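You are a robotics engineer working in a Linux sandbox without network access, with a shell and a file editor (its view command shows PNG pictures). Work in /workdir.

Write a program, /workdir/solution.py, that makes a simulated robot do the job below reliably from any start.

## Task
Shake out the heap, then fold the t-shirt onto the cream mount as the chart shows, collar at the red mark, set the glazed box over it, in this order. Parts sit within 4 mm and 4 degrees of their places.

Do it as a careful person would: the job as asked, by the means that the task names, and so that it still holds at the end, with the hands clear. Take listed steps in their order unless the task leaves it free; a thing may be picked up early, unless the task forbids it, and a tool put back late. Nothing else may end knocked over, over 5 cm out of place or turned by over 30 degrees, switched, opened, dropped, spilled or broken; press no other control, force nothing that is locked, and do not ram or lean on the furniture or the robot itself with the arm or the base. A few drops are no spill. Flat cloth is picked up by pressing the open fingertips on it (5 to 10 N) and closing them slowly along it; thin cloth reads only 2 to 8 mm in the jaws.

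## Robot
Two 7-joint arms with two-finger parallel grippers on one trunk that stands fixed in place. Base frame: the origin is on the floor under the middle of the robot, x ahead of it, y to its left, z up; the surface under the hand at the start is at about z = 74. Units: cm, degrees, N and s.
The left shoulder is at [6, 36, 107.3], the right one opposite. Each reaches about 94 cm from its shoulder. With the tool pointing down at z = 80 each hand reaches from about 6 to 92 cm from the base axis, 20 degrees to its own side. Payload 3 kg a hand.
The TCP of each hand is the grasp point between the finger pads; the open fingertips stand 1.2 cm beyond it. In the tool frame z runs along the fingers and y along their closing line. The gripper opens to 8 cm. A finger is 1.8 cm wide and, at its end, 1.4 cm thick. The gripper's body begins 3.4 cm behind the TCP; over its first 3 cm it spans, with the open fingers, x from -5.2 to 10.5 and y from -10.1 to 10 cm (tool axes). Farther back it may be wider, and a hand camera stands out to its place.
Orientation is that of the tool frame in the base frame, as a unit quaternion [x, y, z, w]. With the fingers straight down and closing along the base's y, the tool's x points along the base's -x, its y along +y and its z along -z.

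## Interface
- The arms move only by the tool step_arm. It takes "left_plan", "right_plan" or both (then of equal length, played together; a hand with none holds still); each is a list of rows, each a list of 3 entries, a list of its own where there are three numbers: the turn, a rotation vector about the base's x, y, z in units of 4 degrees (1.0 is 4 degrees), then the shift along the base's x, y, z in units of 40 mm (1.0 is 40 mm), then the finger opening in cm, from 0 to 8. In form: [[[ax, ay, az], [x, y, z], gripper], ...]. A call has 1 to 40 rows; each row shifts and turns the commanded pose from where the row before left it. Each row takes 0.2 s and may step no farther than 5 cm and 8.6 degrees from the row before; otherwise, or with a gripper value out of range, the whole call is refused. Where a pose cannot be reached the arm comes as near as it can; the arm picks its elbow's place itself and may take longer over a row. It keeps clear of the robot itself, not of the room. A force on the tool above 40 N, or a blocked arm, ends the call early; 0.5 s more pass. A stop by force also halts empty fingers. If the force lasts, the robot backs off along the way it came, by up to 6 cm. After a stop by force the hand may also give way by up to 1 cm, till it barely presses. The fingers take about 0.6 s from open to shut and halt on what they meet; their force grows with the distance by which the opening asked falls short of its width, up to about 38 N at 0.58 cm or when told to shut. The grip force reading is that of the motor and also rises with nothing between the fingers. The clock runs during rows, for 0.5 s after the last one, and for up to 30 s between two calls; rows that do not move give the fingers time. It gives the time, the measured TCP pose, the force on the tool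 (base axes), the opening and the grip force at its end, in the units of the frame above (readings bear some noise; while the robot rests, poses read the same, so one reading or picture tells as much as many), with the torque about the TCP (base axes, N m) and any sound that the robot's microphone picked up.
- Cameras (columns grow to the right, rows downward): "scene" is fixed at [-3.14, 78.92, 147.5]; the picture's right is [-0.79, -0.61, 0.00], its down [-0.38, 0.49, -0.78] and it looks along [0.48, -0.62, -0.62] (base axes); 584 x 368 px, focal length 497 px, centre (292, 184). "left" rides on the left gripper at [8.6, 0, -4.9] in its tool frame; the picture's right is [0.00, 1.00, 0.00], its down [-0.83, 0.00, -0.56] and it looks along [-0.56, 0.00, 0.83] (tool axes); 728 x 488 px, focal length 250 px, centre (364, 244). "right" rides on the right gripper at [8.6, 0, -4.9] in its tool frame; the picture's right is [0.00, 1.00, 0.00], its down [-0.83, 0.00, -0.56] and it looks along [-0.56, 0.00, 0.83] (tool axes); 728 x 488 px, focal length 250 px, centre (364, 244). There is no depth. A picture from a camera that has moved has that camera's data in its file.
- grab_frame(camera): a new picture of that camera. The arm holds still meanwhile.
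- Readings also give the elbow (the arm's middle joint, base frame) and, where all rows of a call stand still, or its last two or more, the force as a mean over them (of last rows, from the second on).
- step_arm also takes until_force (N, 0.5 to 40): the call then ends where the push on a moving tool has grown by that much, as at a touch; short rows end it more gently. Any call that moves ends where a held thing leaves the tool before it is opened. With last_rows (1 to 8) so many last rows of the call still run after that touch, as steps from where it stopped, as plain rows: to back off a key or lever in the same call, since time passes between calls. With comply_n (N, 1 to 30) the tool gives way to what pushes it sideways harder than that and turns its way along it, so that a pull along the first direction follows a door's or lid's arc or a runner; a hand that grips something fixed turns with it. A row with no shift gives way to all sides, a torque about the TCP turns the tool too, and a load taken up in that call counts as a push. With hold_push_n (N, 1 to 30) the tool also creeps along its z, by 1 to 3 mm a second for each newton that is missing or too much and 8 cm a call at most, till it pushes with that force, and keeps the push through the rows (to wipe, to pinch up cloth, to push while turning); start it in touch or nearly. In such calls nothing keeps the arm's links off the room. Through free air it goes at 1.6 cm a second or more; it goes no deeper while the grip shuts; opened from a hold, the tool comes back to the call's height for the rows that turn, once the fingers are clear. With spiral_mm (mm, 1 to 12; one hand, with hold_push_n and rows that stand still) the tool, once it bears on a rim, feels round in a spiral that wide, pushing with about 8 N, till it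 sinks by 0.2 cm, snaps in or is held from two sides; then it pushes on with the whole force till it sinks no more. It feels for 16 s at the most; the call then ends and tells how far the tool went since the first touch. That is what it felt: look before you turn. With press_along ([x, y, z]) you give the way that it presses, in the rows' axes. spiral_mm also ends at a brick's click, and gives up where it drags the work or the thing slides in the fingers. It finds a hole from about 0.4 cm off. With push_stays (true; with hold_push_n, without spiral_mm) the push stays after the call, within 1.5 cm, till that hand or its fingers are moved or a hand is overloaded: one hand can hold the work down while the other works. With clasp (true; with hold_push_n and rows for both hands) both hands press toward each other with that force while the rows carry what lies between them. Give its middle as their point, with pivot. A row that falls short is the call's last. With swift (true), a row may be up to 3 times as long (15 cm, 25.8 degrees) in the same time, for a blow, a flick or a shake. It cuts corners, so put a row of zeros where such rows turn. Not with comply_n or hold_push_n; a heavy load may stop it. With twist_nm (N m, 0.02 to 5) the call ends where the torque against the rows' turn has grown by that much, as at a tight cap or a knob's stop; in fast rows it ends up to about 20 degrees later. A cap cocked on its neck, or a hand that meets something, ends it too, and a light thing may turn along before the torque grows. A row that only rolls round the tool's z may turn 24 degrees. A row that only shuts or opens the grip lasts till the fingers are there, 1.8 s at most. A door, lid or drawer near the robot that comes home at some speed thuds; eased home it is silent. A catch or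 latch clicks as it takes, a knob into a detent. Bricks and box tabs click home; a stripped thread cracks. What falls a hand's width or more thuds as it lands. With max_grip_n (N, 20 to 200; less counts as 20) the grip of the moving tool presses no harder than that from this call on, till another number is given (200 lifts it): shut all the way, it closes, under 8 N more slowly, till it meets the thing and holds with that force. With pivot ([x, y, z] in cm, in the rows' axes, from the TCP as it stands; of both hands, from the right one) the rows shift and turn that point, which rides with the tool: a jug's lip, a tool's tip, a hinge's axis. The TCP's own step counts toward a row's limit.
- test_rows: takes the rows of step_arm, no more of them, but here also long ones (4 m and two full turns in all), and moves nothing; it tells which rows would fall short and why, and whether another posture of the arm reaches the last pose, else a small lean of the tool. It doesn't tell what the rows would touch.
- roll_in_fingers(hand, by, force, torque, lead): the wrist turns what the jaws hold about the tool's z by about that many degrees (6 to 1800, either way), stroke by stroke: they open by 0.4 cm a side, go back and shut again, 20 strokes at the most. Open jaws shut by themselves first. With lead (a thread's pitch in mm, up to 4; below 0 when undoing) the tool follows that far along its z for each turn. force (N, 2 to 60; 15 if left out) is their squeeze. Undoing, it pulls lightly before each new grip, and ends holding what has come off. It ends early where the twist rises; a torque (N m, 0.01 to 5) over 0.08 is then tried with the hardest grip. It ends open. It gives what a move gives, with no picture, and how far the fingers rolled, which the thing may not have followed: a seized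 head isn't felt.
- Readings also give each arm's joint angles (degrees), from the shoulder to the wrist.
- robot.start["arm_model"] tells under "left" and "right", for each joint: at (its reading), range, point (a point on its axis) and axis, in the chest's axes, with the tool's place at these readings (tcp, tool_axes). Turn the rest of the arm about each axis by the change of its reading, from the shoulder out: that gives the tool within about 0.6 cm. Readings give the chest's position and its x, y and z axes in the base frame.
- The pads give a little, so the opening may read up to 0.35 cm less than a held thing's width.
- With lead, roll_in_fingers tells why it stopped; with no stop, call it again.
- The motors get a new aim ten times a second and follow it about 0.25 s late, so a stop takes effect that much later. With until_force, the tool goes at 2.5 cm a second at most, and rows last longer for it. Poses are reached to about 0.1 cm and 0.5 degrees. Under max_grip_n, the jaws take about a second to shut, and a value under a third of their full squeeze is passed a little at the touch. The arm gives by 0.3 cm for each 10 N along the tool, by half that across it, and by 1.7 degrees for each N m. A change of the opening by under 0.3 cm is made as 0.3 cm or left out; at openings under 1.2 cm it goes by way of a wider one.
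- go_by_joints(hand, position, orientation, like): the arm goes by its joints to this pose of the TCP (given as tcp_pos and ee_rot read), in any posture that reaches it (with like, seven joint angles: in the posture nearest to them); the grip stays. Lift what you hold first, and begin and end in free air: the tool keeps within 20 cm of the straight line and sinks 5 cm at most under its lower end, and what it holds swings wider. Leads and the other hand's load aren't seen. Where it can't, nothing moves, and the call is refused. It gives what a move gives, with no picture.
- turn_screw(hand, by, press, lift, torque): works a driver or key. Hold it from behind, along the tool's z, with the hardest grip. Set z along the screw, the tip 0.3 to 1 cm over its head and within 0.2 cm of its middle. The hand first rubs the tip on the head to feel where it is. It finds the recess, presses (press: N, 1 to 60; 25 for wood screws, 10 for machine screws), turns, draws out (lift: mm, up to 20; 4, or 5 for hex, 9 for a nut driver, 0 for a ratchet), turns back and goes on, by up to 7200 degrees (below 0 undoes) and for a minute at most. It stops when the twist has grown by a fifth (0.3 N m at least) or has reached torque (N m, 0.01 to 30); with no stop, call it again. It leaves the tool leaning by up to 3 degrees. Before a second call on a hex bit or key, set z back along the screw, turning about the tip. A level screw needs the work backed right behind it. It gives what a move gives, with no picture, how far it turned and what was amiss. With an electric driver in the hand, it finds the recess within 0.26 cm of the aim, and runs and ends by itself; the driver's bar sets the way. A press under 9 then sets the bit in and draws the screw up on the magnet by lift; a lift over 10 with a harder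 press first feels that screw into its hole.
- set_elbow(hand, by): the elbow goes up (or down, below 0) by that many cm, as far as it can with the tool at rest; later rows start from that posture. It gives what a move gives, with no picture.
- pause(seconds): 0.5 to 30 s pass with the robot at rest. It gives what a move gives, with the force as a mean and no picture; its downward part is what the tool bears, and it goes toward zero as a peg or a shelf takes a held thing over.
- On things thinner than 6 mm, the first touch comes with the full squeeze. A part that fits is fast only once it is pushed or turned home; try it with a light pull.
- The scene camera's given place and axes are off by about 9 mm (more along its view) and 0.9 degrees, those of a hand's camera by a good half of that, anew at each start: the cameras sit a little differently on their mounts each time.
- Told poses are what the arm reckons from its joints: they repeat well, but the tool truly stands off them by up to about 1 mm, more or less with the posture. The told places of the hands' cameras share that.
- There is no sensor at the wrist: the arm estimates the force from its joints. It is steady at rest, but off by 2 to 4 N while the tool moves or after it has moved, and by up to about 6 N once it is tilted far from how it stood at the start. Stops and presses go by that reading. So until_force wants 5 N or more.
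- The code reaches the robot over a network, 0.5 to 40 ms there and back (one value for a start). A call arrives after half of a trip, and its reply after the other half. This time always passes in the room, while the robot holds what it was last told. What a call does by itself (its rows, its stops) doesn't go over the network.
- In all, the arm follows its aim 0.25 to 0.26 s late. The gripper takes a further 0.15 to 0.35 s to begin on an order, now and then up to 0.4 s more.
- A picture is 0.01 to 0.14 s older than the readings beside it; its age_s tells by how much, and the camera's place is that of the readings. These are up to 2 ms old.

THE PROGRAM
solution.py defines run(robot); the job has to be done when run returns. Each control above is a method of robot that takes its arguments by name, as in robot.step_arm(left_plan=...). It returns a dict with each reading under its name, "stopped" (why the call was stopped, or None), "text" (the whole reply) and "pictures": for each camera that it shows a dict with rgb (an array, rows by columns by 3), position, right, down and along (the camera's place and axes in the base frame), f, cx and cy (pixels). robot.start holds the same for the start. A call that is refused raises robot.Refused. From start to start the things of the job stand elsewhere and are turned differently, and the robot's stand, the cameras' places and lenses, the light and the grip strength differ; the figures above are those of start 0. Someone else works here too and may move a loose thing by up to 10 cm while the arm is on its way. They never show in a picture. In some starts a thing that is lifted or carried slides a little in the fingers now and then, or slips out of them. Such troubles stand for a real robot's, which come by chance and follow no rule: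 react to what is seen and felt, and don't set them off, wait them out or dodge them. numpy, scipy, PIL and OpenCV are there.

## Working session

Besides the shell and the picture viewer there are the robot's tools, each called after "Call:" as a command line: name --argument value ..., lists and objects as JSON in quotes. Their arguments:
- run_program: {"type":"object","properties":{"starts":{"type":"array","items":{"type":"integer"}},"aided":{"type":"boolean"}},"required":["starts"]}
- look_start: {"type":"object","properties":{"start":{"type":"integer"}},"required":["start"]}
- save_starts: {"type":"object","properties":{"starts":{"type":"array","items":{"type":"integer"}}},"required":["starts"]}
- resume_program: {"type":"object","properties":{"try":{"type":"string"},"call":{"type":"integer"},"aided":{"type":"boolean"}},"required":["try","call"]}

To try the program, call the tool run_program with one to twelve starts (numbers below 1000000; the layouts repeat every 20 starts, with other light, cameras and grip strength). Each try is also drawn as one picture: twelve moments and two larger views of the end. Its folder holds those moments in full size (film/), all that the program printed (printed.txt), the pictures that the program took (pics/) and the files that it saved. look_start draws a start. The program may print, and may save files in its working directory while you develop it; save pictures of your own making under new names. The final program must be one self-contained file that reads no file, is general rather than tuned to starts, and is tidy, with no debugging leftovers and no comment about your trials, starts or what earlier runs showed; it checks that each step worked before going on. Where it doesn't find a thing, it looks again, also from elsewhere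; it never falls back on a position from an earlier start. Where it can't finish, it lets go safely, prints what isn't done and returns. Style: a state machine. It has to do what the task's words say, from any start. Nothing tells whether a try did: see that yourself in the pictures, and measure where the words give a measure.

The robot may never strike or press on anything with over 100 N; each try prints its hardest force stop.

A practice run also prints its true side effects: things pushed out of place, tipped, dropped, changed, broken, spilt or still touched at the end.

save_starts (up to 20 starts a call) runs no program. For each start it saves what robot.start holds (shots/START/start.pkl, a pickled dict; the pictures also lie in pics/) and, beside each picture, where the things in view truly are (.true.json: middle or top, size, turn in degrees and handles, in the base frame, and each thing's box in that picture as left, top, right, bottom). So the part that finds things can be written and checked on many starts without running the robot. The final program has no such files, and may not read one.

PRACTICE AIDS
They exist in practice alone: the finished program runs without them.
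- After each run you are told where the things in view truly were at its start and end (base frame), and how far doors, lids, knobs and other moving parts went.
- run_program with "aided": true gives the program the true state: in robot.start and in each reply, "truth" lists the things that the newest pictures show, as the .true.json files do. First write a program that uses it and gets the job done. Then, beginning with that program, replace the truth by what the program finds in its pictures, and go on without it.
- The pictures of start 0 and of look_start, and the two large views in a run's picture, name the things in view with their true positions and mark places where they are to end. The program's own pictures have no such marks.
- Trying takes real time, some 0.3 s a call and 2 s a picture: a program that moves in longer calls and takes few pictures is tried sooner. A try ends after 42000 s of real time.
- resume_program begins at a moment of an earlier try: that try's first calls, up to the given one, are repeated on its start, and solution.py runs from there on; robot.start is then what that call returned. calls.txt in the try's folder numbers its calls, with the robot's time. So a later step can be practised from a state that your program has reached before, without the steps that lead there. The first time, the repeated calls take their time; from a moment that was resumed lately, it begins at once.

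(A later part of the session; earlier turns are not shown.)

View /workdir/pics/all_scene.png

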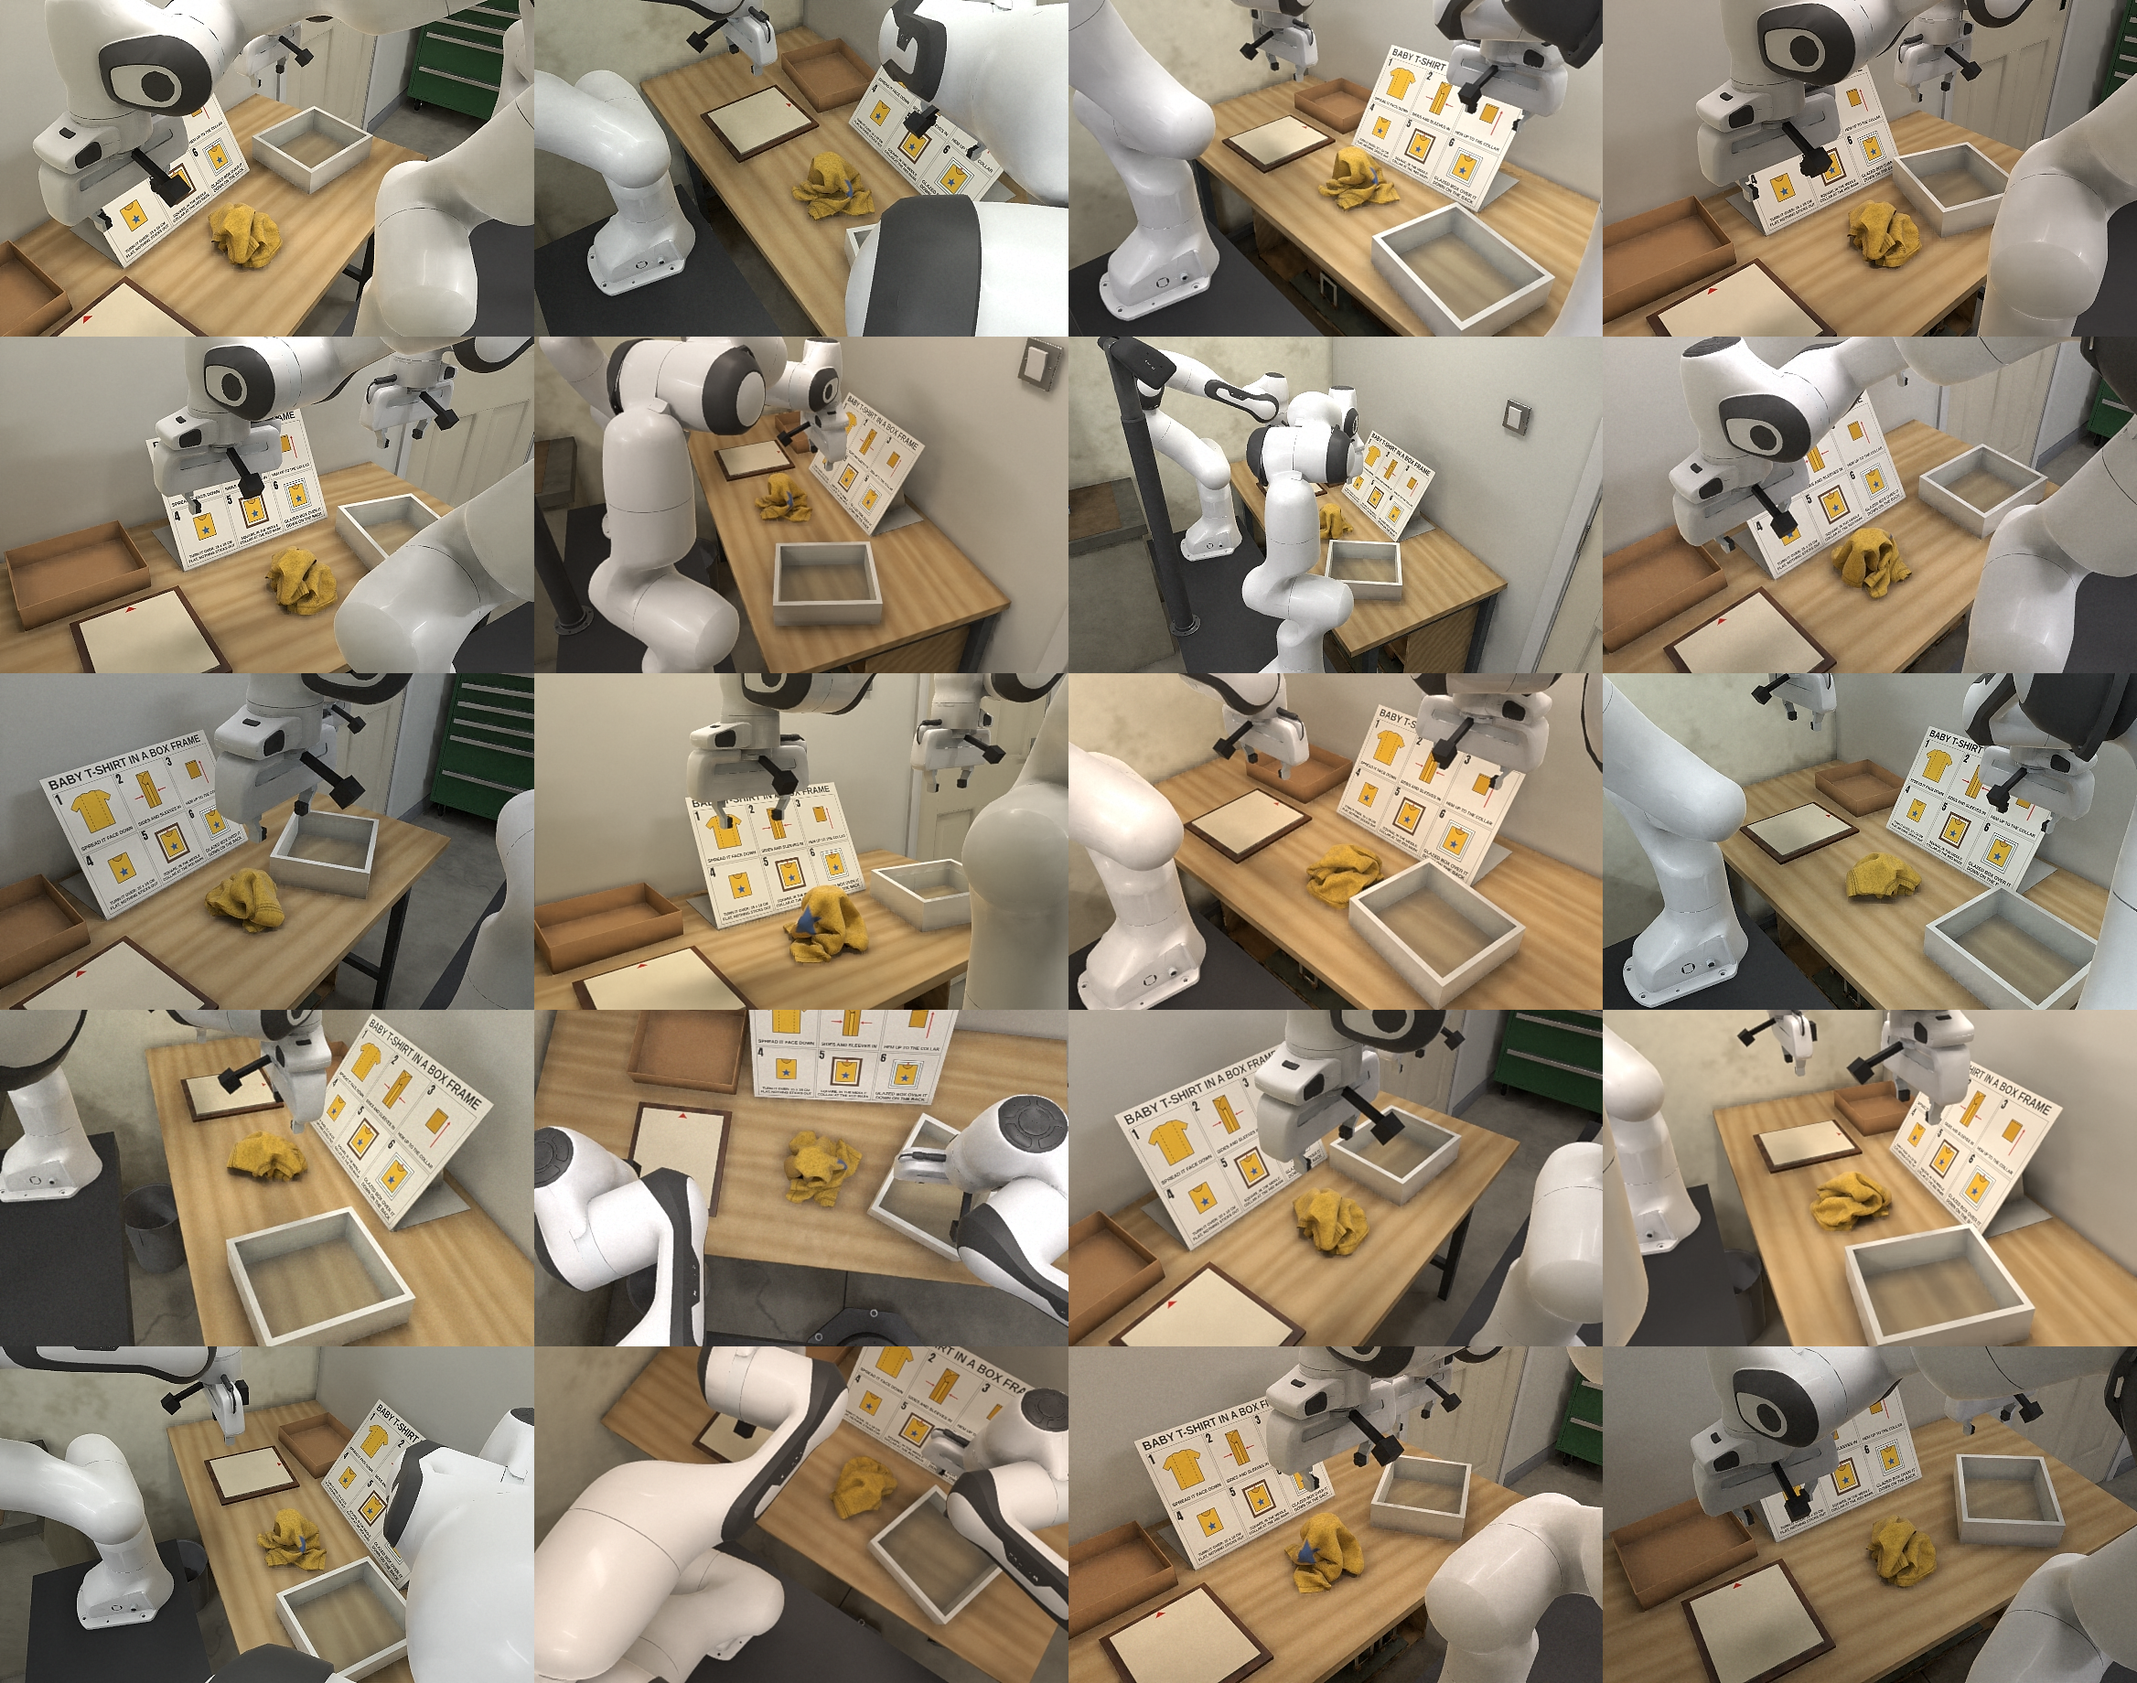

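View /workdir/pics/all_left.png

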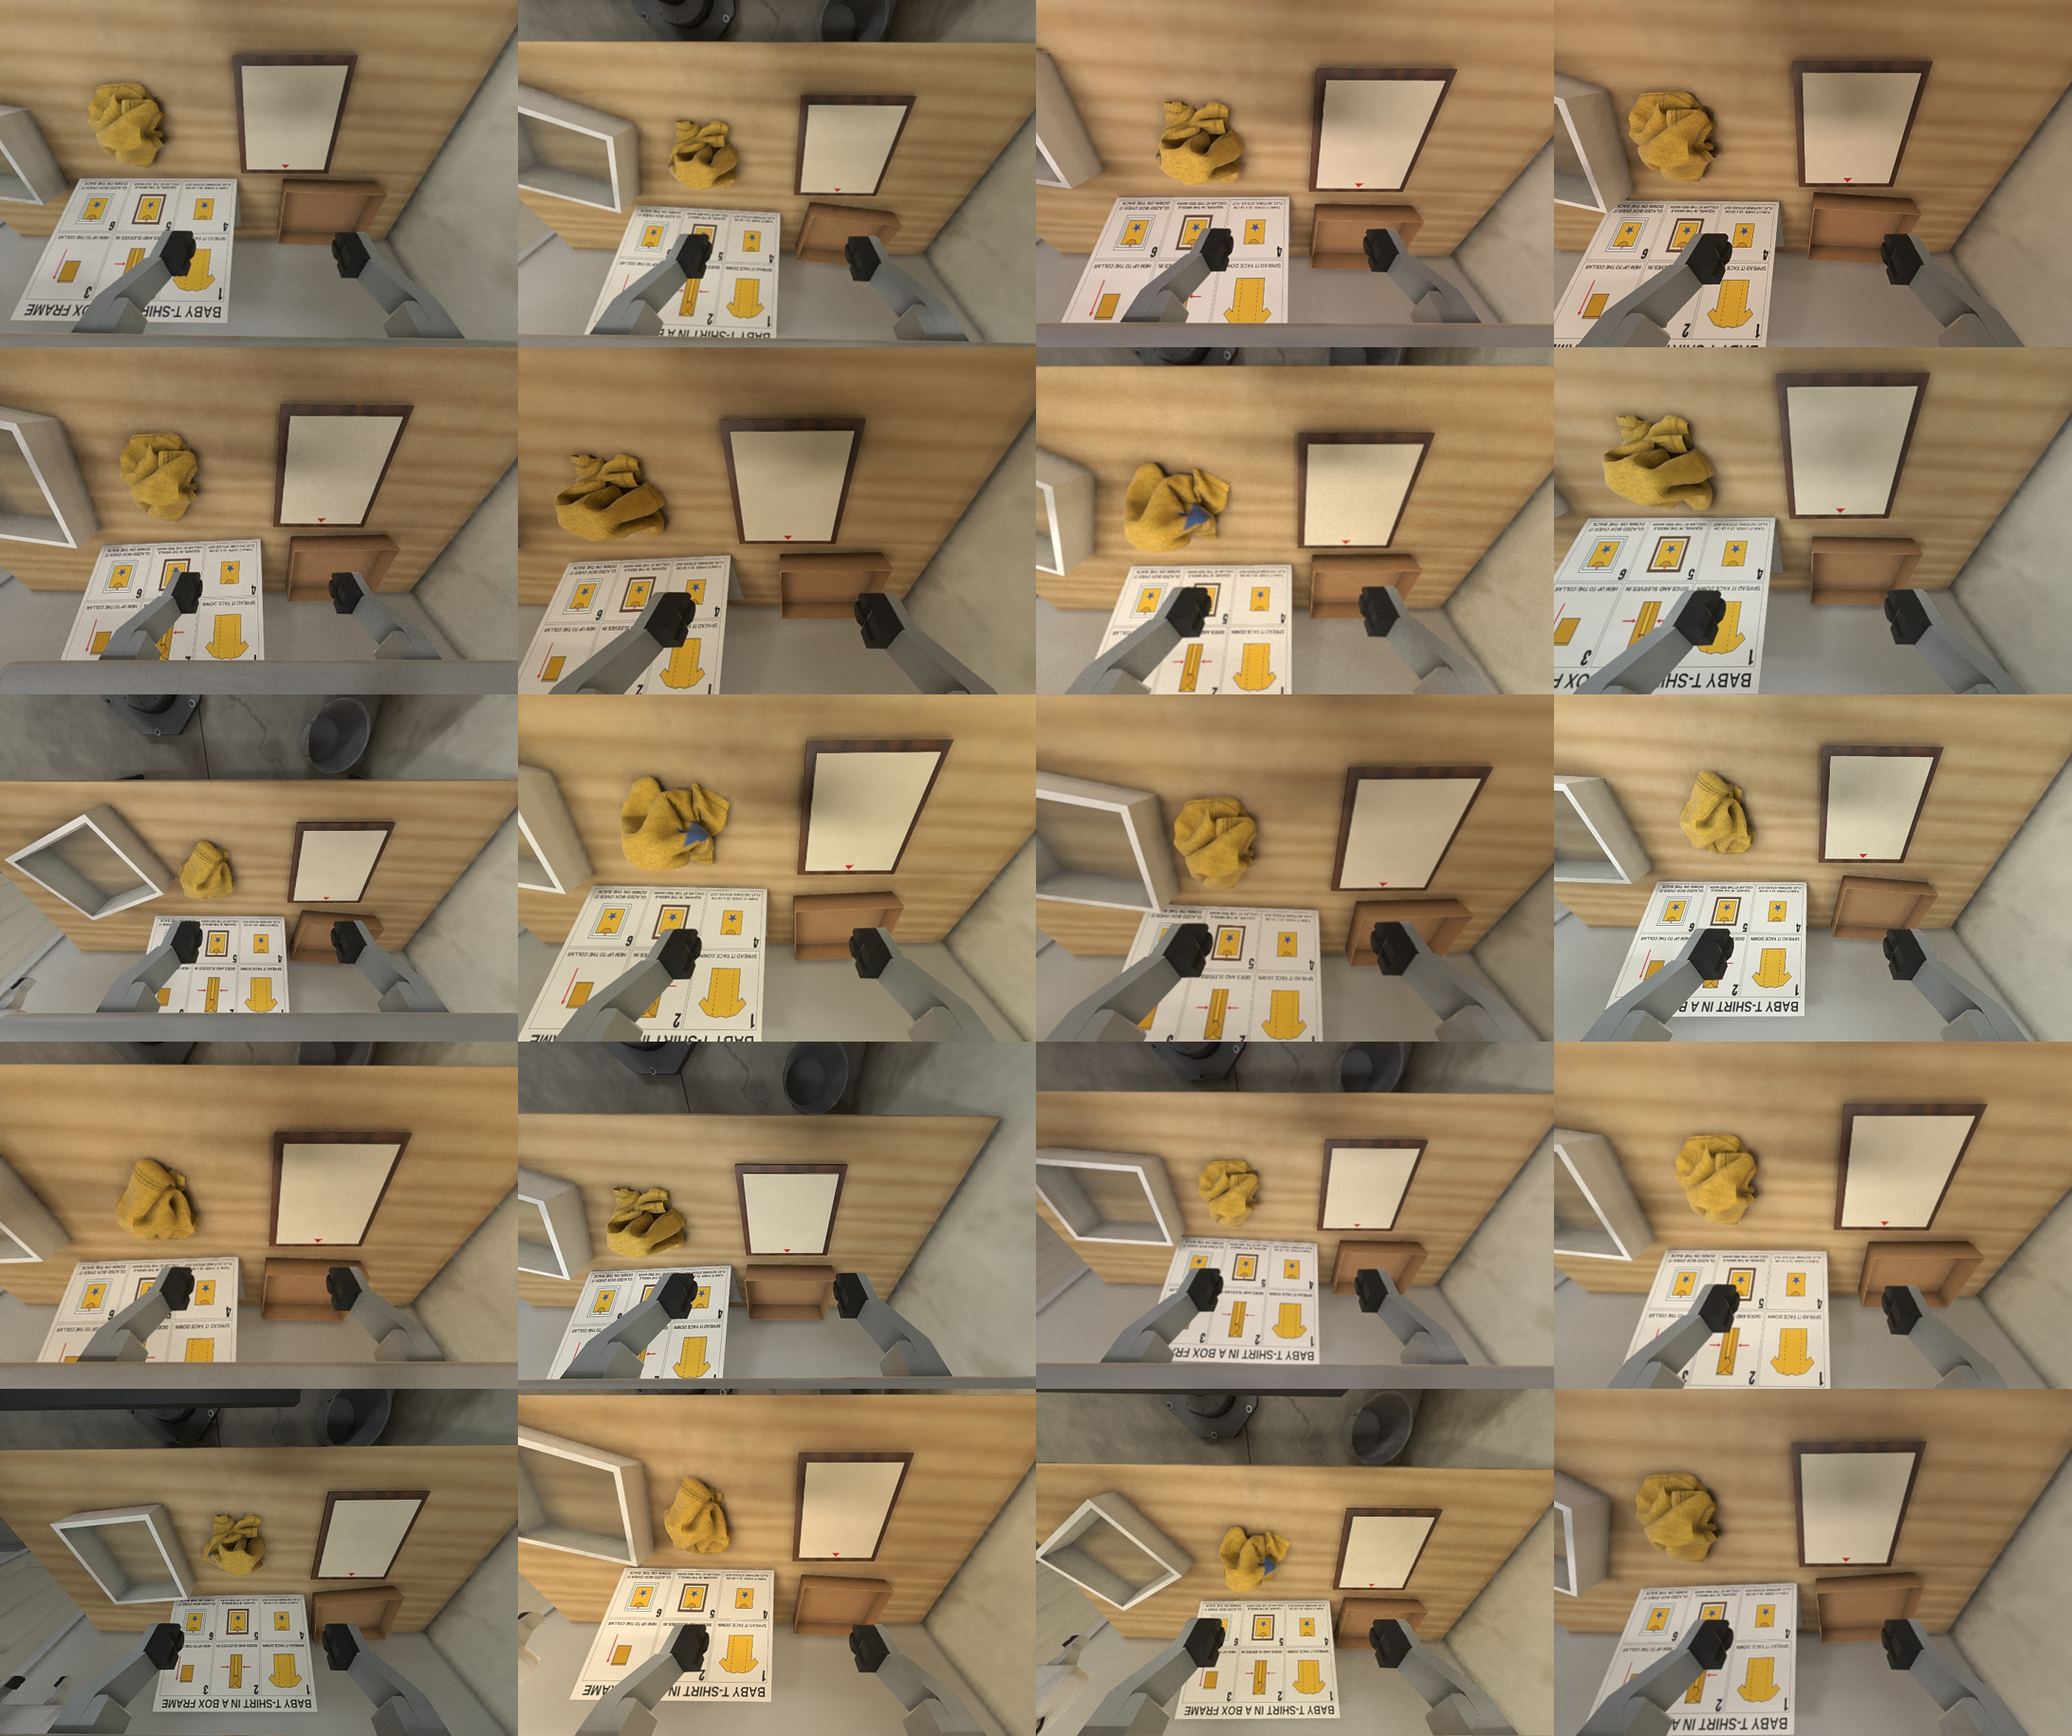

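```bash
mkdir -p /workdir/dev && cd /workdir && cat > dev/base.py <<'EOF'
import math, time
import numpy as np
import cv2
from scipy.spatial.transform import Rotation as Rot

HANDS = ("left", "right")
DOWN = Rot.from_quat([0, 1, 0, 0])


def tool(yaw=0.0, pitch=0.0, roll=0.0):
    """Fingers down; pitch > 0 swings the tips toward the camera's side, roll > 0 toward +y; then yaw."""
    return Rot.from_euler("z", yaw, degrees=True) * Rot.from_euler("x", roll, degrees=True) * Rot.from_euler("y", pitch, degrees=True) * DOWN


class Arms:
    def __init__(self, robot):
        self.robot = robot
        self.last = robot.start
        self.pos = {h: np.array(robot.start[h + "_tcp_pos"], float) for h in HANDS}
        self.rot = {h: Rot.from_quat(robot.start[h + "_ee_rot"]) for h in HANDS}
        self.gap = {h: 8.0 if robot.start[h + "_finger_gap"] > 7.5 else 0.0 for h in HANDS}

    def take(self, r):
        self.last = r
        for h in HANDS:
            self.pos[h] = np.array(r[h + "_tcp_pos"], float)
            self.rot[h] = Rot.from_quat(r[h + "_ee_rot"])
        return r

    def rows(self, h, poses):
        p, q, out = self.pos[h], self.rot[h], []
        for p2, q2, g in poses:
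            out.append([((q2 * q.inv()).as_rotvec(degrees=True) / 4).tolist(), ((np.asarray(p2) - p) / 4).tolist(), float(g)])
            p, q = np.asarray(p2, float), q2
        return out

    def play(self, paths, **kw):
        r = self.robot.step_arm(**{h + "_plan": self.rows(h, v) for h, v in paths.items()}, **kw)
        for h, v in paths.items():
            self.gap[h] = v[-1][2]
        if r["stopped"]:
            print("stopped:", r["stopped"])
        return self.take(r)

    def line(self, goals, step=4.5, turn=8.0, n=1):
        g = {}
        for h, (p, q, w) in goals.items():
            p = self.pos[h] if p is None else np.asarray(p, float)
            q = self.rot[h] if q is None else q
            w = self.gap[h] if w is None else w
            rv = (q * self.rot[h].inv()).as_rotvec()
            n = max(n, math.ceil(np.linalg.norm(p - self.pos[h]) / step), math.ceil(np.degrees(np.linalg.norm(rv)) / turn))
            g[h] = (p, rv, w)
        return {h: [(self.pos[h] + (p - self.pos[h]) * i / n, Rot.from_rotvec(rv * i / n) * self.rot[h], w) for i in range(1, n + 1)] for h, (p, rv, w) in g.items()}

    def go(self, goals, step=4.5, turn=8.0, n=1, **kw):
        paths = self.line(goals, step, turn, n)
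        n = len(next(iter(paths.values())))
        for i in range(0, n, 40):
            r = self.play({h: v[i:i + 40] for h, v in paths.items()}, **kw)
            if r["stopped"]:
                break
        return r
EOF
cat dev/base.py > solution.py; cat >> solution.py <<'EOF'

def run(robot):
    A = Arms(robot)
    t0 = time.time()
    r = A.go({"left": ((42, 30, 104), tool(0, -20), 8), "right": ((48, -11, 108), tool(0, 34), 8)})
    print(r["text"], list(r["pictures"]), time.time() - t0)
    for c in ("left", "right", "scene"):
        r = robot.grab_frame(camera=c); print(list(r.keys()), time.time() - t0)
    print(r.get("truth"))
    r = A.go({"left": ((36, 30, 120), tool(0, 34), 8), "right": ((38, -11, 90), tool(0, 0), 8)})
    print(r["text"], list(r["pictures"]), time.time() - t0)
    for c in ("left", "right"):
        r = robot.grab_frame(camera=c); print(time.time() - t0)
EOF
```

```text
(no output)
```

Call:
run_program --starts '[0]' --aided true

```text
start 0: the program ran to its end; ended at 4 s after 7 calls; force stops 0; side effects: none; picture: runs/002_start0/film.png
truly, at the start (base frame, cm): baby t-shirt middle [45.0, 25.0, 77.1], its own corners (two of the hem, then the upper outer ends) [[41.8, 22.7, 74.1], [40.0, 29.7, 74.1], [41.1, 31.1, 74.1], [51.4, 20.1, 74.1]], the middle of its top edge [45.3, 29.2, 77.8], 21% lying open; glazed box middle [49.3, -11.6, 77.5], turned -11.0 degrees; cream mount middle [44.0, 58.5, 75.0], turned -90.0 degrees; folding chart middle [68.3, 25.2, 87.3], turned -90.0 degrees; box frame back middle [44.0, 58.5, 74.4], turned -90.0 degrees
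truly, at the end (base frame, cm): baby t-shirt middle [45.0, 25.0, 77.1], its own corners (two of the hem, then the upper outer ends) [[41.8, 22.7, 74.1], [40.0, 29.7, 74.1], [41.1, 31.1, 74.1], [51.4, 20.1, 74.1]], the middle of its top edge [45.3, 29.2, 77.8], 21% lying open; glazed box middle [49.3, -11.6, 77.5], turned -11.0 degrees
 [47.98, -10.95, 108.0]
right_ee_rot: [-0.001, 0.957, 0.0, -0.292]
right_contact_force: [0.7, 0.4, 1.4]
right_moment: [-0.09, 0.19, 0.05]
right_finger_gap: 8.0
right_finger_force: 0.0
right_joint angles: [23.2, 8.8, 1.7, 104.4, 13.4, 97.9, 23.0]
right_elbow: [17.89, -30.69, 137.29]
left joints allow a turn about the tool's z of: [260.0, -150.0]
right joints allow a turn about the tool's z of: [90.0, -230.0]
chest position: [0.03, 0.04, 107.31]
chest axes: [[1.0, 0.0, -0.0001], [0.0, 1.0, -0.0002], [0.0001, 0.0002, 1.0]] [] 3.7971324920654297
['stopped', 'text', 'taken', 'truth', 'pictures'] 4.934597969055176
['stopped', 'text', 'taken', 'truth', 'pictures'] 5.97409725189209
['stopped', 'text', 'taken', 'truth', 'pictures'] 6.590616703033447
[{'name': 'baby t-shirt', 'centre': [45.0, 25.0, 77.1], 'corners': [[36.4, 29.4, 74.7], [37.3, 19.7, 74.2], [50.8, 18.9, 74.7], [54.3, 25.4, 76.2]], 'top_z': 83.1, 'own_corners': [[41.8, 22.7, 74.1], [40.0, 29.7, 74.1], [41.1, 31.1, 74.1], [51.4, 20.1, 74.1]], 'lies_open': 0.21, 'neck': [45.3, 29.2, 77.8]}, {'name': 'glazed box', 'centre': [49.3, -11.6, 77.5], 'size': [21.8, 24.8, 7.0], 'yaw': -11.0, 'tilt': 0, 'foot_top_z': [74.0, 81.0]}, {'name': 'folding chart', 'centre': [68.3, 25.2, 87.3], 'size': [42.0, 19.3, 26.5], 'yaw': -90.0, 'tilt': 0, 'foot_top_z': [74.0, 100.5]}, {'name': 'cream mount', 'centre': [44.0, 58.5, 75.0], 'size': [19.0, 22.0, 0.9], 'yaw': -90.0, 'tilt': 0, 'foot_top_z': [74.6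, 75.5]}, {'name': 'box frame back', 'centre': [44.0, 58.5, 74.4], 'size': [22.2, 25.2, 0.9], 'yaw': -90.0, 'tilt': 0, 'foot_top_z': [74.0, 74.9]}]
time: 3.9
left_tcp_pos: [35.98, 30.0, 120.06]
left_ee_rot: [0.004, 0.956, -0.002, -0.292]
left_contact_force: [1.3, -0.1, -2.2]
left_moment: [-0.03, 0.41, -0.03]
left_finger_gap: 8.0
left_finger_force: 0.0
left_joint angles: [-11.4, -23.6, 15.6, 121.0, 7.7, 115.9, 1.9]
left_elbow: [1.2, 32.78, 139.38]
right_tcp_pos: [37.99, -11.12, 90.03]
right_ee_rot: [0.002, 1.0, 0.0, -0.002]
right_contact_force: [-1.6, -0.5, 0.8]
right_moment: [0.09, -0.05, 0.02]
right_finger_gap: 8.0
right_finger_force: 0.1
right_joint angles: [28.2, -5.7, 10.0, 155.0, 2.1, 30.9, 36.7]
right_elbow: [9.71, -32.37, 139.59]
left joints allow a turn about the tool's z of: [300.0, -210.0]
right joints allow a turn about the tool's z of: [80.0, -250.0]
chest position: [0.03, 0.01, 107.31]
chest axes: [[1.0, -0.0001, 0.0], [0.0001, 1.0, 0.0], [0.0, 0.0, 1.0]] [] 11.0457763671875
12.162874937057495
12.975998163223267
```

```bash
cd /workdir; ls -R runs/002_start0; cat runs/002_start0/calls.txt; head -30 runs/002_start0/printed.txt
python3 -c "
from PIL import Image
import glob
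fs=sorted(f for f in glob.glob('runs/002_start0/pics/*.png') if 'scene' not in f and '000' not in f.split('/')[-1])
print(fs)
W=Image.new('RGB',(728*2,488*2))
for i,f in enumerate(fs[:4]): W.paste(Image.open(f).rotate(180),((i%2)*728,(i//2)*488))
W.save('pics/t.png')"
```

```text
runs/002_start0:
calls.txt
film
film.png
pics
printed.txt
solution.py

runs/002_start0/film:
00_0s.png
01_0s.png
02_0s.png
03_2s.png
04_2s.png
05_2s.png
06_2s.png
07_2s.png
08_2s.png
09_4s.png
10_4s.png
11_4s.png

runs/002_start0/pics:
000_left.json
000_left.png
000_right.json
000_right.png
000_scene.json
000_scene.png
002_left.json
002_left.png
003_right.json
003_right.png
004_scene.json
004_scene.png
006_left.json
006_left.png
007_right.json
007_right.png
1 1.8 s step_arm
2 1.8 s grab_frame
3 1.8 s grab_frame
4 1.8 s grab_frame
5 3.9 s step_arm
6 3.9 s grab_frame
7 3.9 s grab_frame
time: 1.8
left_tcp_pos: [42.01, 30.0, 103.98]
left_ee_rot: [-0.003, 0.985, 0.001, 0.174]
left_contact_force: [-0.2, -0.1, -1.1]
left_moment: [0.05, 0.09, 0.15]
left_finger_gap: 8.0
left_finger_force: 0.1
left_joint angles: [-6.7, -43.2, 20.4, 166.9, 17.1, 35.6, -1.0]
left_elbow: [-9.61, 31.29, 135.62]
right_tcp_pos: [47.98, -10.95, 108.0]
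right_ee_rot: [-0.001, 0.957, 0.0, -0.292]
right_contact_force: [0.7, 0.4, 1.4]
right_moment: [-0.09, 0.19, 0.05]
right_finger_gap: 8.0
right_finger_force: 0.0
right_joint angles: [23.2, 8.8, 1.7, 104.4, 13.4, 97.9, 23.0]
right_elbow: [17.89, -30.69, 137.29]
left joints allow a turn about the tool's z of: [260.0, -150.0]
right joints allow a turn about the tool's z of: [90.0, -230.0]
chest position: [0.03, 0.04, 107.31]
chest axes: [[1.0, 0.0, -0.0001], [0.0, 1.0, -0.0002], [0.0001, 0.0002, 1.0]] [] 3.7971324920654297
['stopped', 'text', 'taken', 'truth', 'pictures'] 4.934597969055176
['stopped', 'text', 'taken', 'truth', 'pictures'] 5.97409725189209
['stopped', 'text', 'taken', 'truth', 'pictures'] 6.590616703033447
[{'name': 'baby t-shirt', 'centre': [45.0, 25.0, 77.1], 'corners': [[36.4, 29.4, 74.7], [37.3, 19.7, 74.2], [50.8, 18.9, 74.7], [54.3, 25.4, 76.2]], 'top_z': 83.1, 'own_corners': [[41.8, 22.7, 74.1], [40.0, 29.7, 74.1], [41.1, 31.1, 74.1], [51.4, 20.1, 74.1]], 'lies_open': 0.21, 'neck': [45.3, 29.2, 77.8]}, {'name': 'glazed box', 'centre': [49.3, -11.6, 77.5], 'size': [21.8, 24.8, 7.0], 'yaw': -11.0, 'tilt': 0, 'foot_top_z': [74.0, 81.0]}, {'name': 'folding chart', 'centre': [68.3, 25.2, 87.3], 'size': [42.0, 19.3, 26.5], 'yaw': -90.0, 'tilt': 0, 'foot_top_z': [74.0, 100.5]}, {'name': 'cream mount', 'centre': [44.0, 58.5, 75.0], 'size': [19.0, 22.0, 0.9], 'yaw': -90.0, 'tilt': 0, 'foot_top_z': [74.6, 75.5]}, {'name': 'box frame back', 'centre': [44.0, 58.5, 74.4], 'size': [22.2, 25.2, 0.9], 'yaw': -90.0, 'tilt': 0, 'foot_top_z': [74.0, 74.9]}]
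time: 3.9
left_tcp_pos: [35.98, 30.0, 120.06]
left_ee_rot: [0.004, 0.956, -0.002, -0.292]
left_contact_force: [1.3, -0.1, -2.2]
left_moment: [-0.03, 0.41, -0.03]
['runs/002_start0/pics/002_left.png', 'runs/002_start0/pics/003_right.png', 'runs/002_start0/pics/006_left.png', 'runs/002_start0/pics/007_right.png']
```

View /workdir/pics/t.png

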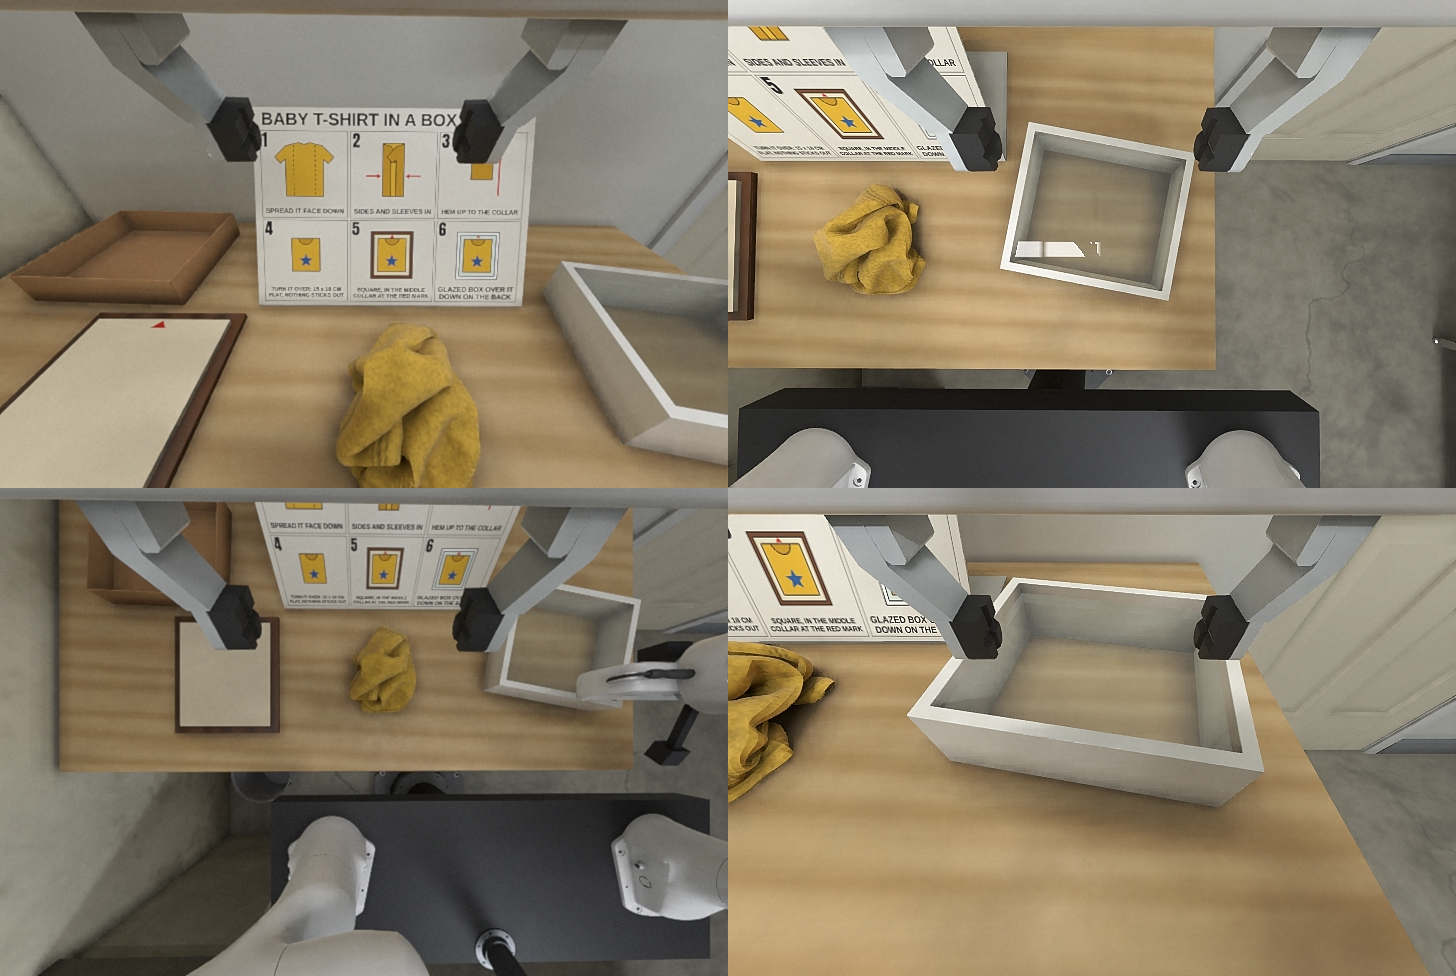

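```bash
cd /workdir && cat > dev/m.py <<'EOF'
#!/usr/bin/env python3
"""montage: m.py RUNPREFIX [cols] [scale] [filters...]"""
import sys, glob, os
from PIL import Image, ImageDraw
d = sorted(glob.glob(f'/workdir/runs/{sys.argv[1]}*'))[-1]
cols = int(sys.argv[2]) if len(sys.argv) > 2 else 3
sc = float(sys.argv[3]) if len(sys.argv) > 3 else 0.7
fs = sorted(f for f in glob.glob(d + '/pics/*.png') if not os.path.basename(f).startswith('000'))
if len(sys.argv) > 4:
    a = sys.argv[4:]
    if ':' in a[0]:
        lo, hi = a[0].split(':'); fs = fs[int(lo) if lo else None:int(hi) if hi else None]
    else:
        fs = [f for f in sorted(glob.glob(d + '/pics/*.png') + glob.glob(d + '/*.png')+ glob.glob(d + '/*.jpg')) if any(k in os.path.basename(f) for k in a)]
w, h = int(728 * sc), int(488 * sc)
W = Image.new('RGB', (w * cols, h * ((len(fs) + cols - 1) // cols)))
for i, f in enumerate(fs):
    im = Image.open(f).convert('RGB')
    if 'left' in f or 'right' in f: im = im.rotate(180)
    k = min(w / im.width, h / im.height)
    im = im.resize((int(im.width * k), int(im.height * k)), Image.LANCZOS)
    ImageDraw.Draw(im).text((3, 3), os.path.basename(f), fill=(255, 0, 255))
    W.paste(im, ((i % cols) * w, (i // cols) * h))
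W.save('/workdir/pics/t.png'); print(d, len(fs))
EOF
cat >> dev/base.py <<'EOF'


def shirt_truth(r):
    for t in r.get("truth") or []:
        if "shirt" in t["name"]:
            return {k: t[k] for k in ("centre", "own_corners", "neck", "lies_open", "top_z")}


def rd(r, h):
    return "t=%.1f %s pos %s F %s gap %.2f grip %.1f" % (r["time"], h, r[h + "_tcp_pos"], r[h + "_contact_force"], r[h + "_finger_gap"], r[h + "_finger_force"])


def aim(eye, target, up=(0, 0, 1)):
    """Tool pose that puts the hand camera at eye, looking at target; the fingers appear toward `up`."""
    a = np.asarray(target, float) - eye
    a /= np.linalg.norm(a)
    d = np.asarray(up, float) - a * np.dot(a, up)
    d /= np.linalg.norm(d)
    r = np.cross(d, a)
    C = np.array([[0, 1, 0], [-0.8285, 0, -0.56], [-0.56, 0, 0.8285]])
    q = Rot.from_matrix(np.array([r, d, a]).T @ C)
    return np.asarray(eye, float) - q.apply([8.6, 0, -4.9]), q
EOF
cat dev/base.py > solution.py; cat >> solution.py <<'EOF'

def run(robot):
    A = Arms(robot)
    t0 = time.time()
    def snap(*cams):
        for c in cams:
            r = robot.grab_frame(camera=c)
        print("   ", round(time.time() - t0), shirt_truth(r))
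    r = A.go({"left": ((45, 25, 92), tool(0, 0), 6), "right": ((42, -12, 108), tool(70, 0), 8)})
    r = A.go({"left": ((45, 25, 77.5), None, 6)}, step=2); print(rd(r, "left"))
    snap("left")
    r = A.go({"left": (None, None, 0)}, n=4); print(rd(r, "left"))
    snap("left")
    r = A.go({"left": ((42, 25, 122), None, 0)}, step=3); print(rd(r, "left"))
    snap("right", "scene", "left")
    p, q = aim(np.array([40, -12, 108.]), (42, 25, 104))
    r = A.go({"right": (p, q, 8)}); print(rd(r, "right"), p)
    snap("right")
    for yaw in (90, 180):
        r = A.go({"left": (None, tool(-yaw, 0), 0)}); print(rd(r, "left"))
        snap("right")
EOF
```

```text
(no output)
```

Call:
run_program --starts '[0]' --aided true

```text
start 0: the program ran to its end; ended at 19 s after 15 calls; force stops 0; side effects: ks tee is still touched; picture: runs/003_start0/film.png
truly, at the start (base frame, cm): baby t-shirt middle [45.0, 25.0, 77.1], its own corners (two of the hem, then the upper outer ends) [[41.8, 22.7, 74.1], [40.0, 29.7, 74.1], [41.1, 31.1, 74.1], [51.4, 20.1, 74.1]], the middle of its top edge [45.3, 29.2, 77.8], 21% lying open; glazed box middle [49.3, -11.6, 77.5], turned -11.0 degrees; cream mount middle [44.0, 58.5, 75.0], turned -90.0 degrees; folding chart middle [68.3, 25.2, 87.3], turned -90.0 degrees; box frame back middle [44.0, 58.5, 74.4], turned -90.0 degrees
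truly, at the end (base frame, cm): baby t-shirt middle [41.3, 25.2, 116.7], its own corners (two of the hem, then the upper outer ends) [[42.7, 27.5, 103.1], [45.4, 23.5, 108.1], [45.2, 23.1, 112.2], [34.0, 28.7, 110.7]], the middle of its top edge [42.4, 22.8, 117.8], 16% lying open; glazed box middle [49.3, -11.6, 77.5], turned -11.0 degrees
t=4.8 left pos [44.93, 24.98, 77.56] F [0.3, -0.8, 0.8] gap 6.00 grip 0.1
    51 {'centre': [45.1, 24.9, 75.9], 'own_corners': [[41.5, 22.7, 74.1], [40.0, 29.6, 74.1], [41.1, 31.1, 74.1], [51.4, 20.1, 74.1]], 'neck': [44.8, 29.5, 75.8], 'lies_open': 0.23, 'top_z': 79.8}
t=7.6 left pos [45.01, 24.97, 77.51] F [-0.1, -1.3, 1.8] gap 1.12 grip 37.5
    184 {'centre': [45.2, 24.8, 75.9], 'own_corners': [[41.4, 22.7, 74.2], [39.8, 29.5, 74.2], [41.2, 31.0, 74.4], [51.5, 20.1, 74.2]], 'neck': [44.8, 27.4, 75.8], 'lies_open': 0.21, 'top_z': 80.3}
t=11.1 left pos [41.96, 24.99, 122.07] F [0.7, -0.8, 0.4] gap 1.12 grip 37.8
    321 {'centre': [42.2, 24.8, 117.3], 'own_corners': [[39.2, 23.0, 104.4], [36.6, 26.3, 109.4], [37.8, 27.3, 113.3], [49.5, 21.1, 110.8]], 'neck': [41.7, 27.2, 119.0], 'lies_open': 0.16, 'top_z': 124.3}
t=13.1 right pos [40.45, -2.68, 111.4] F [-1.7, -1.3, -0.4] gap 8.00 grip 0.0 [ 40.50167495  -2.71901336 111.40317633]
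    400 {'centre': [42.3, 24.9, 117.3], 'own_corners': [[39.3, 23.1, 104.4], [36.6, 26.4, 109.4], [37.8, 27.3, 113.3], [49.7, 21.1, 110.9]], 'neck': [41.7, 27.2, 119.0], 'lies_open': 0.16, 'top_z': 124.3}
t=16.1 left pos [42.04, 24.98, 122.07] F [0.1, 0.3, -0.1] gap 1.06 grip 37.1
    564 {'centre': [41.9, 24.5, 117.0], 'own_corners': [[39.8, 26.5, 103.7], [43.6, 29.1, 108.7], [44.3, 28.5, 112.7], [38.4, 17.1, 110.7]], 'neck': [44.2, 25.3, 118.6], 'lies_open': 0.16, 'top_z': 124.3}
t=19.2 left pos [41.99, 25.03, 122.04] F [-0.2, 0.3, -1.2] gap 1.01 grip 34.7
    729 {'centre': [41.3, 25.2, 116.7], 'own_corners': [[42.7, 27.5, 103.1], [45.4, 23.5, 108.1], [45.3, 23.1, 112.2], [34.0, 28.7, 110.7]], 'neck': [42.4, 22.8, 117.8], 'lies_open': 0.16, 'top_z': 124.2}
```

```bash
cd /workdir; python3 dev/m.py 003 3 0.8
```

```text
/workdir/runs/003_start0 8
```

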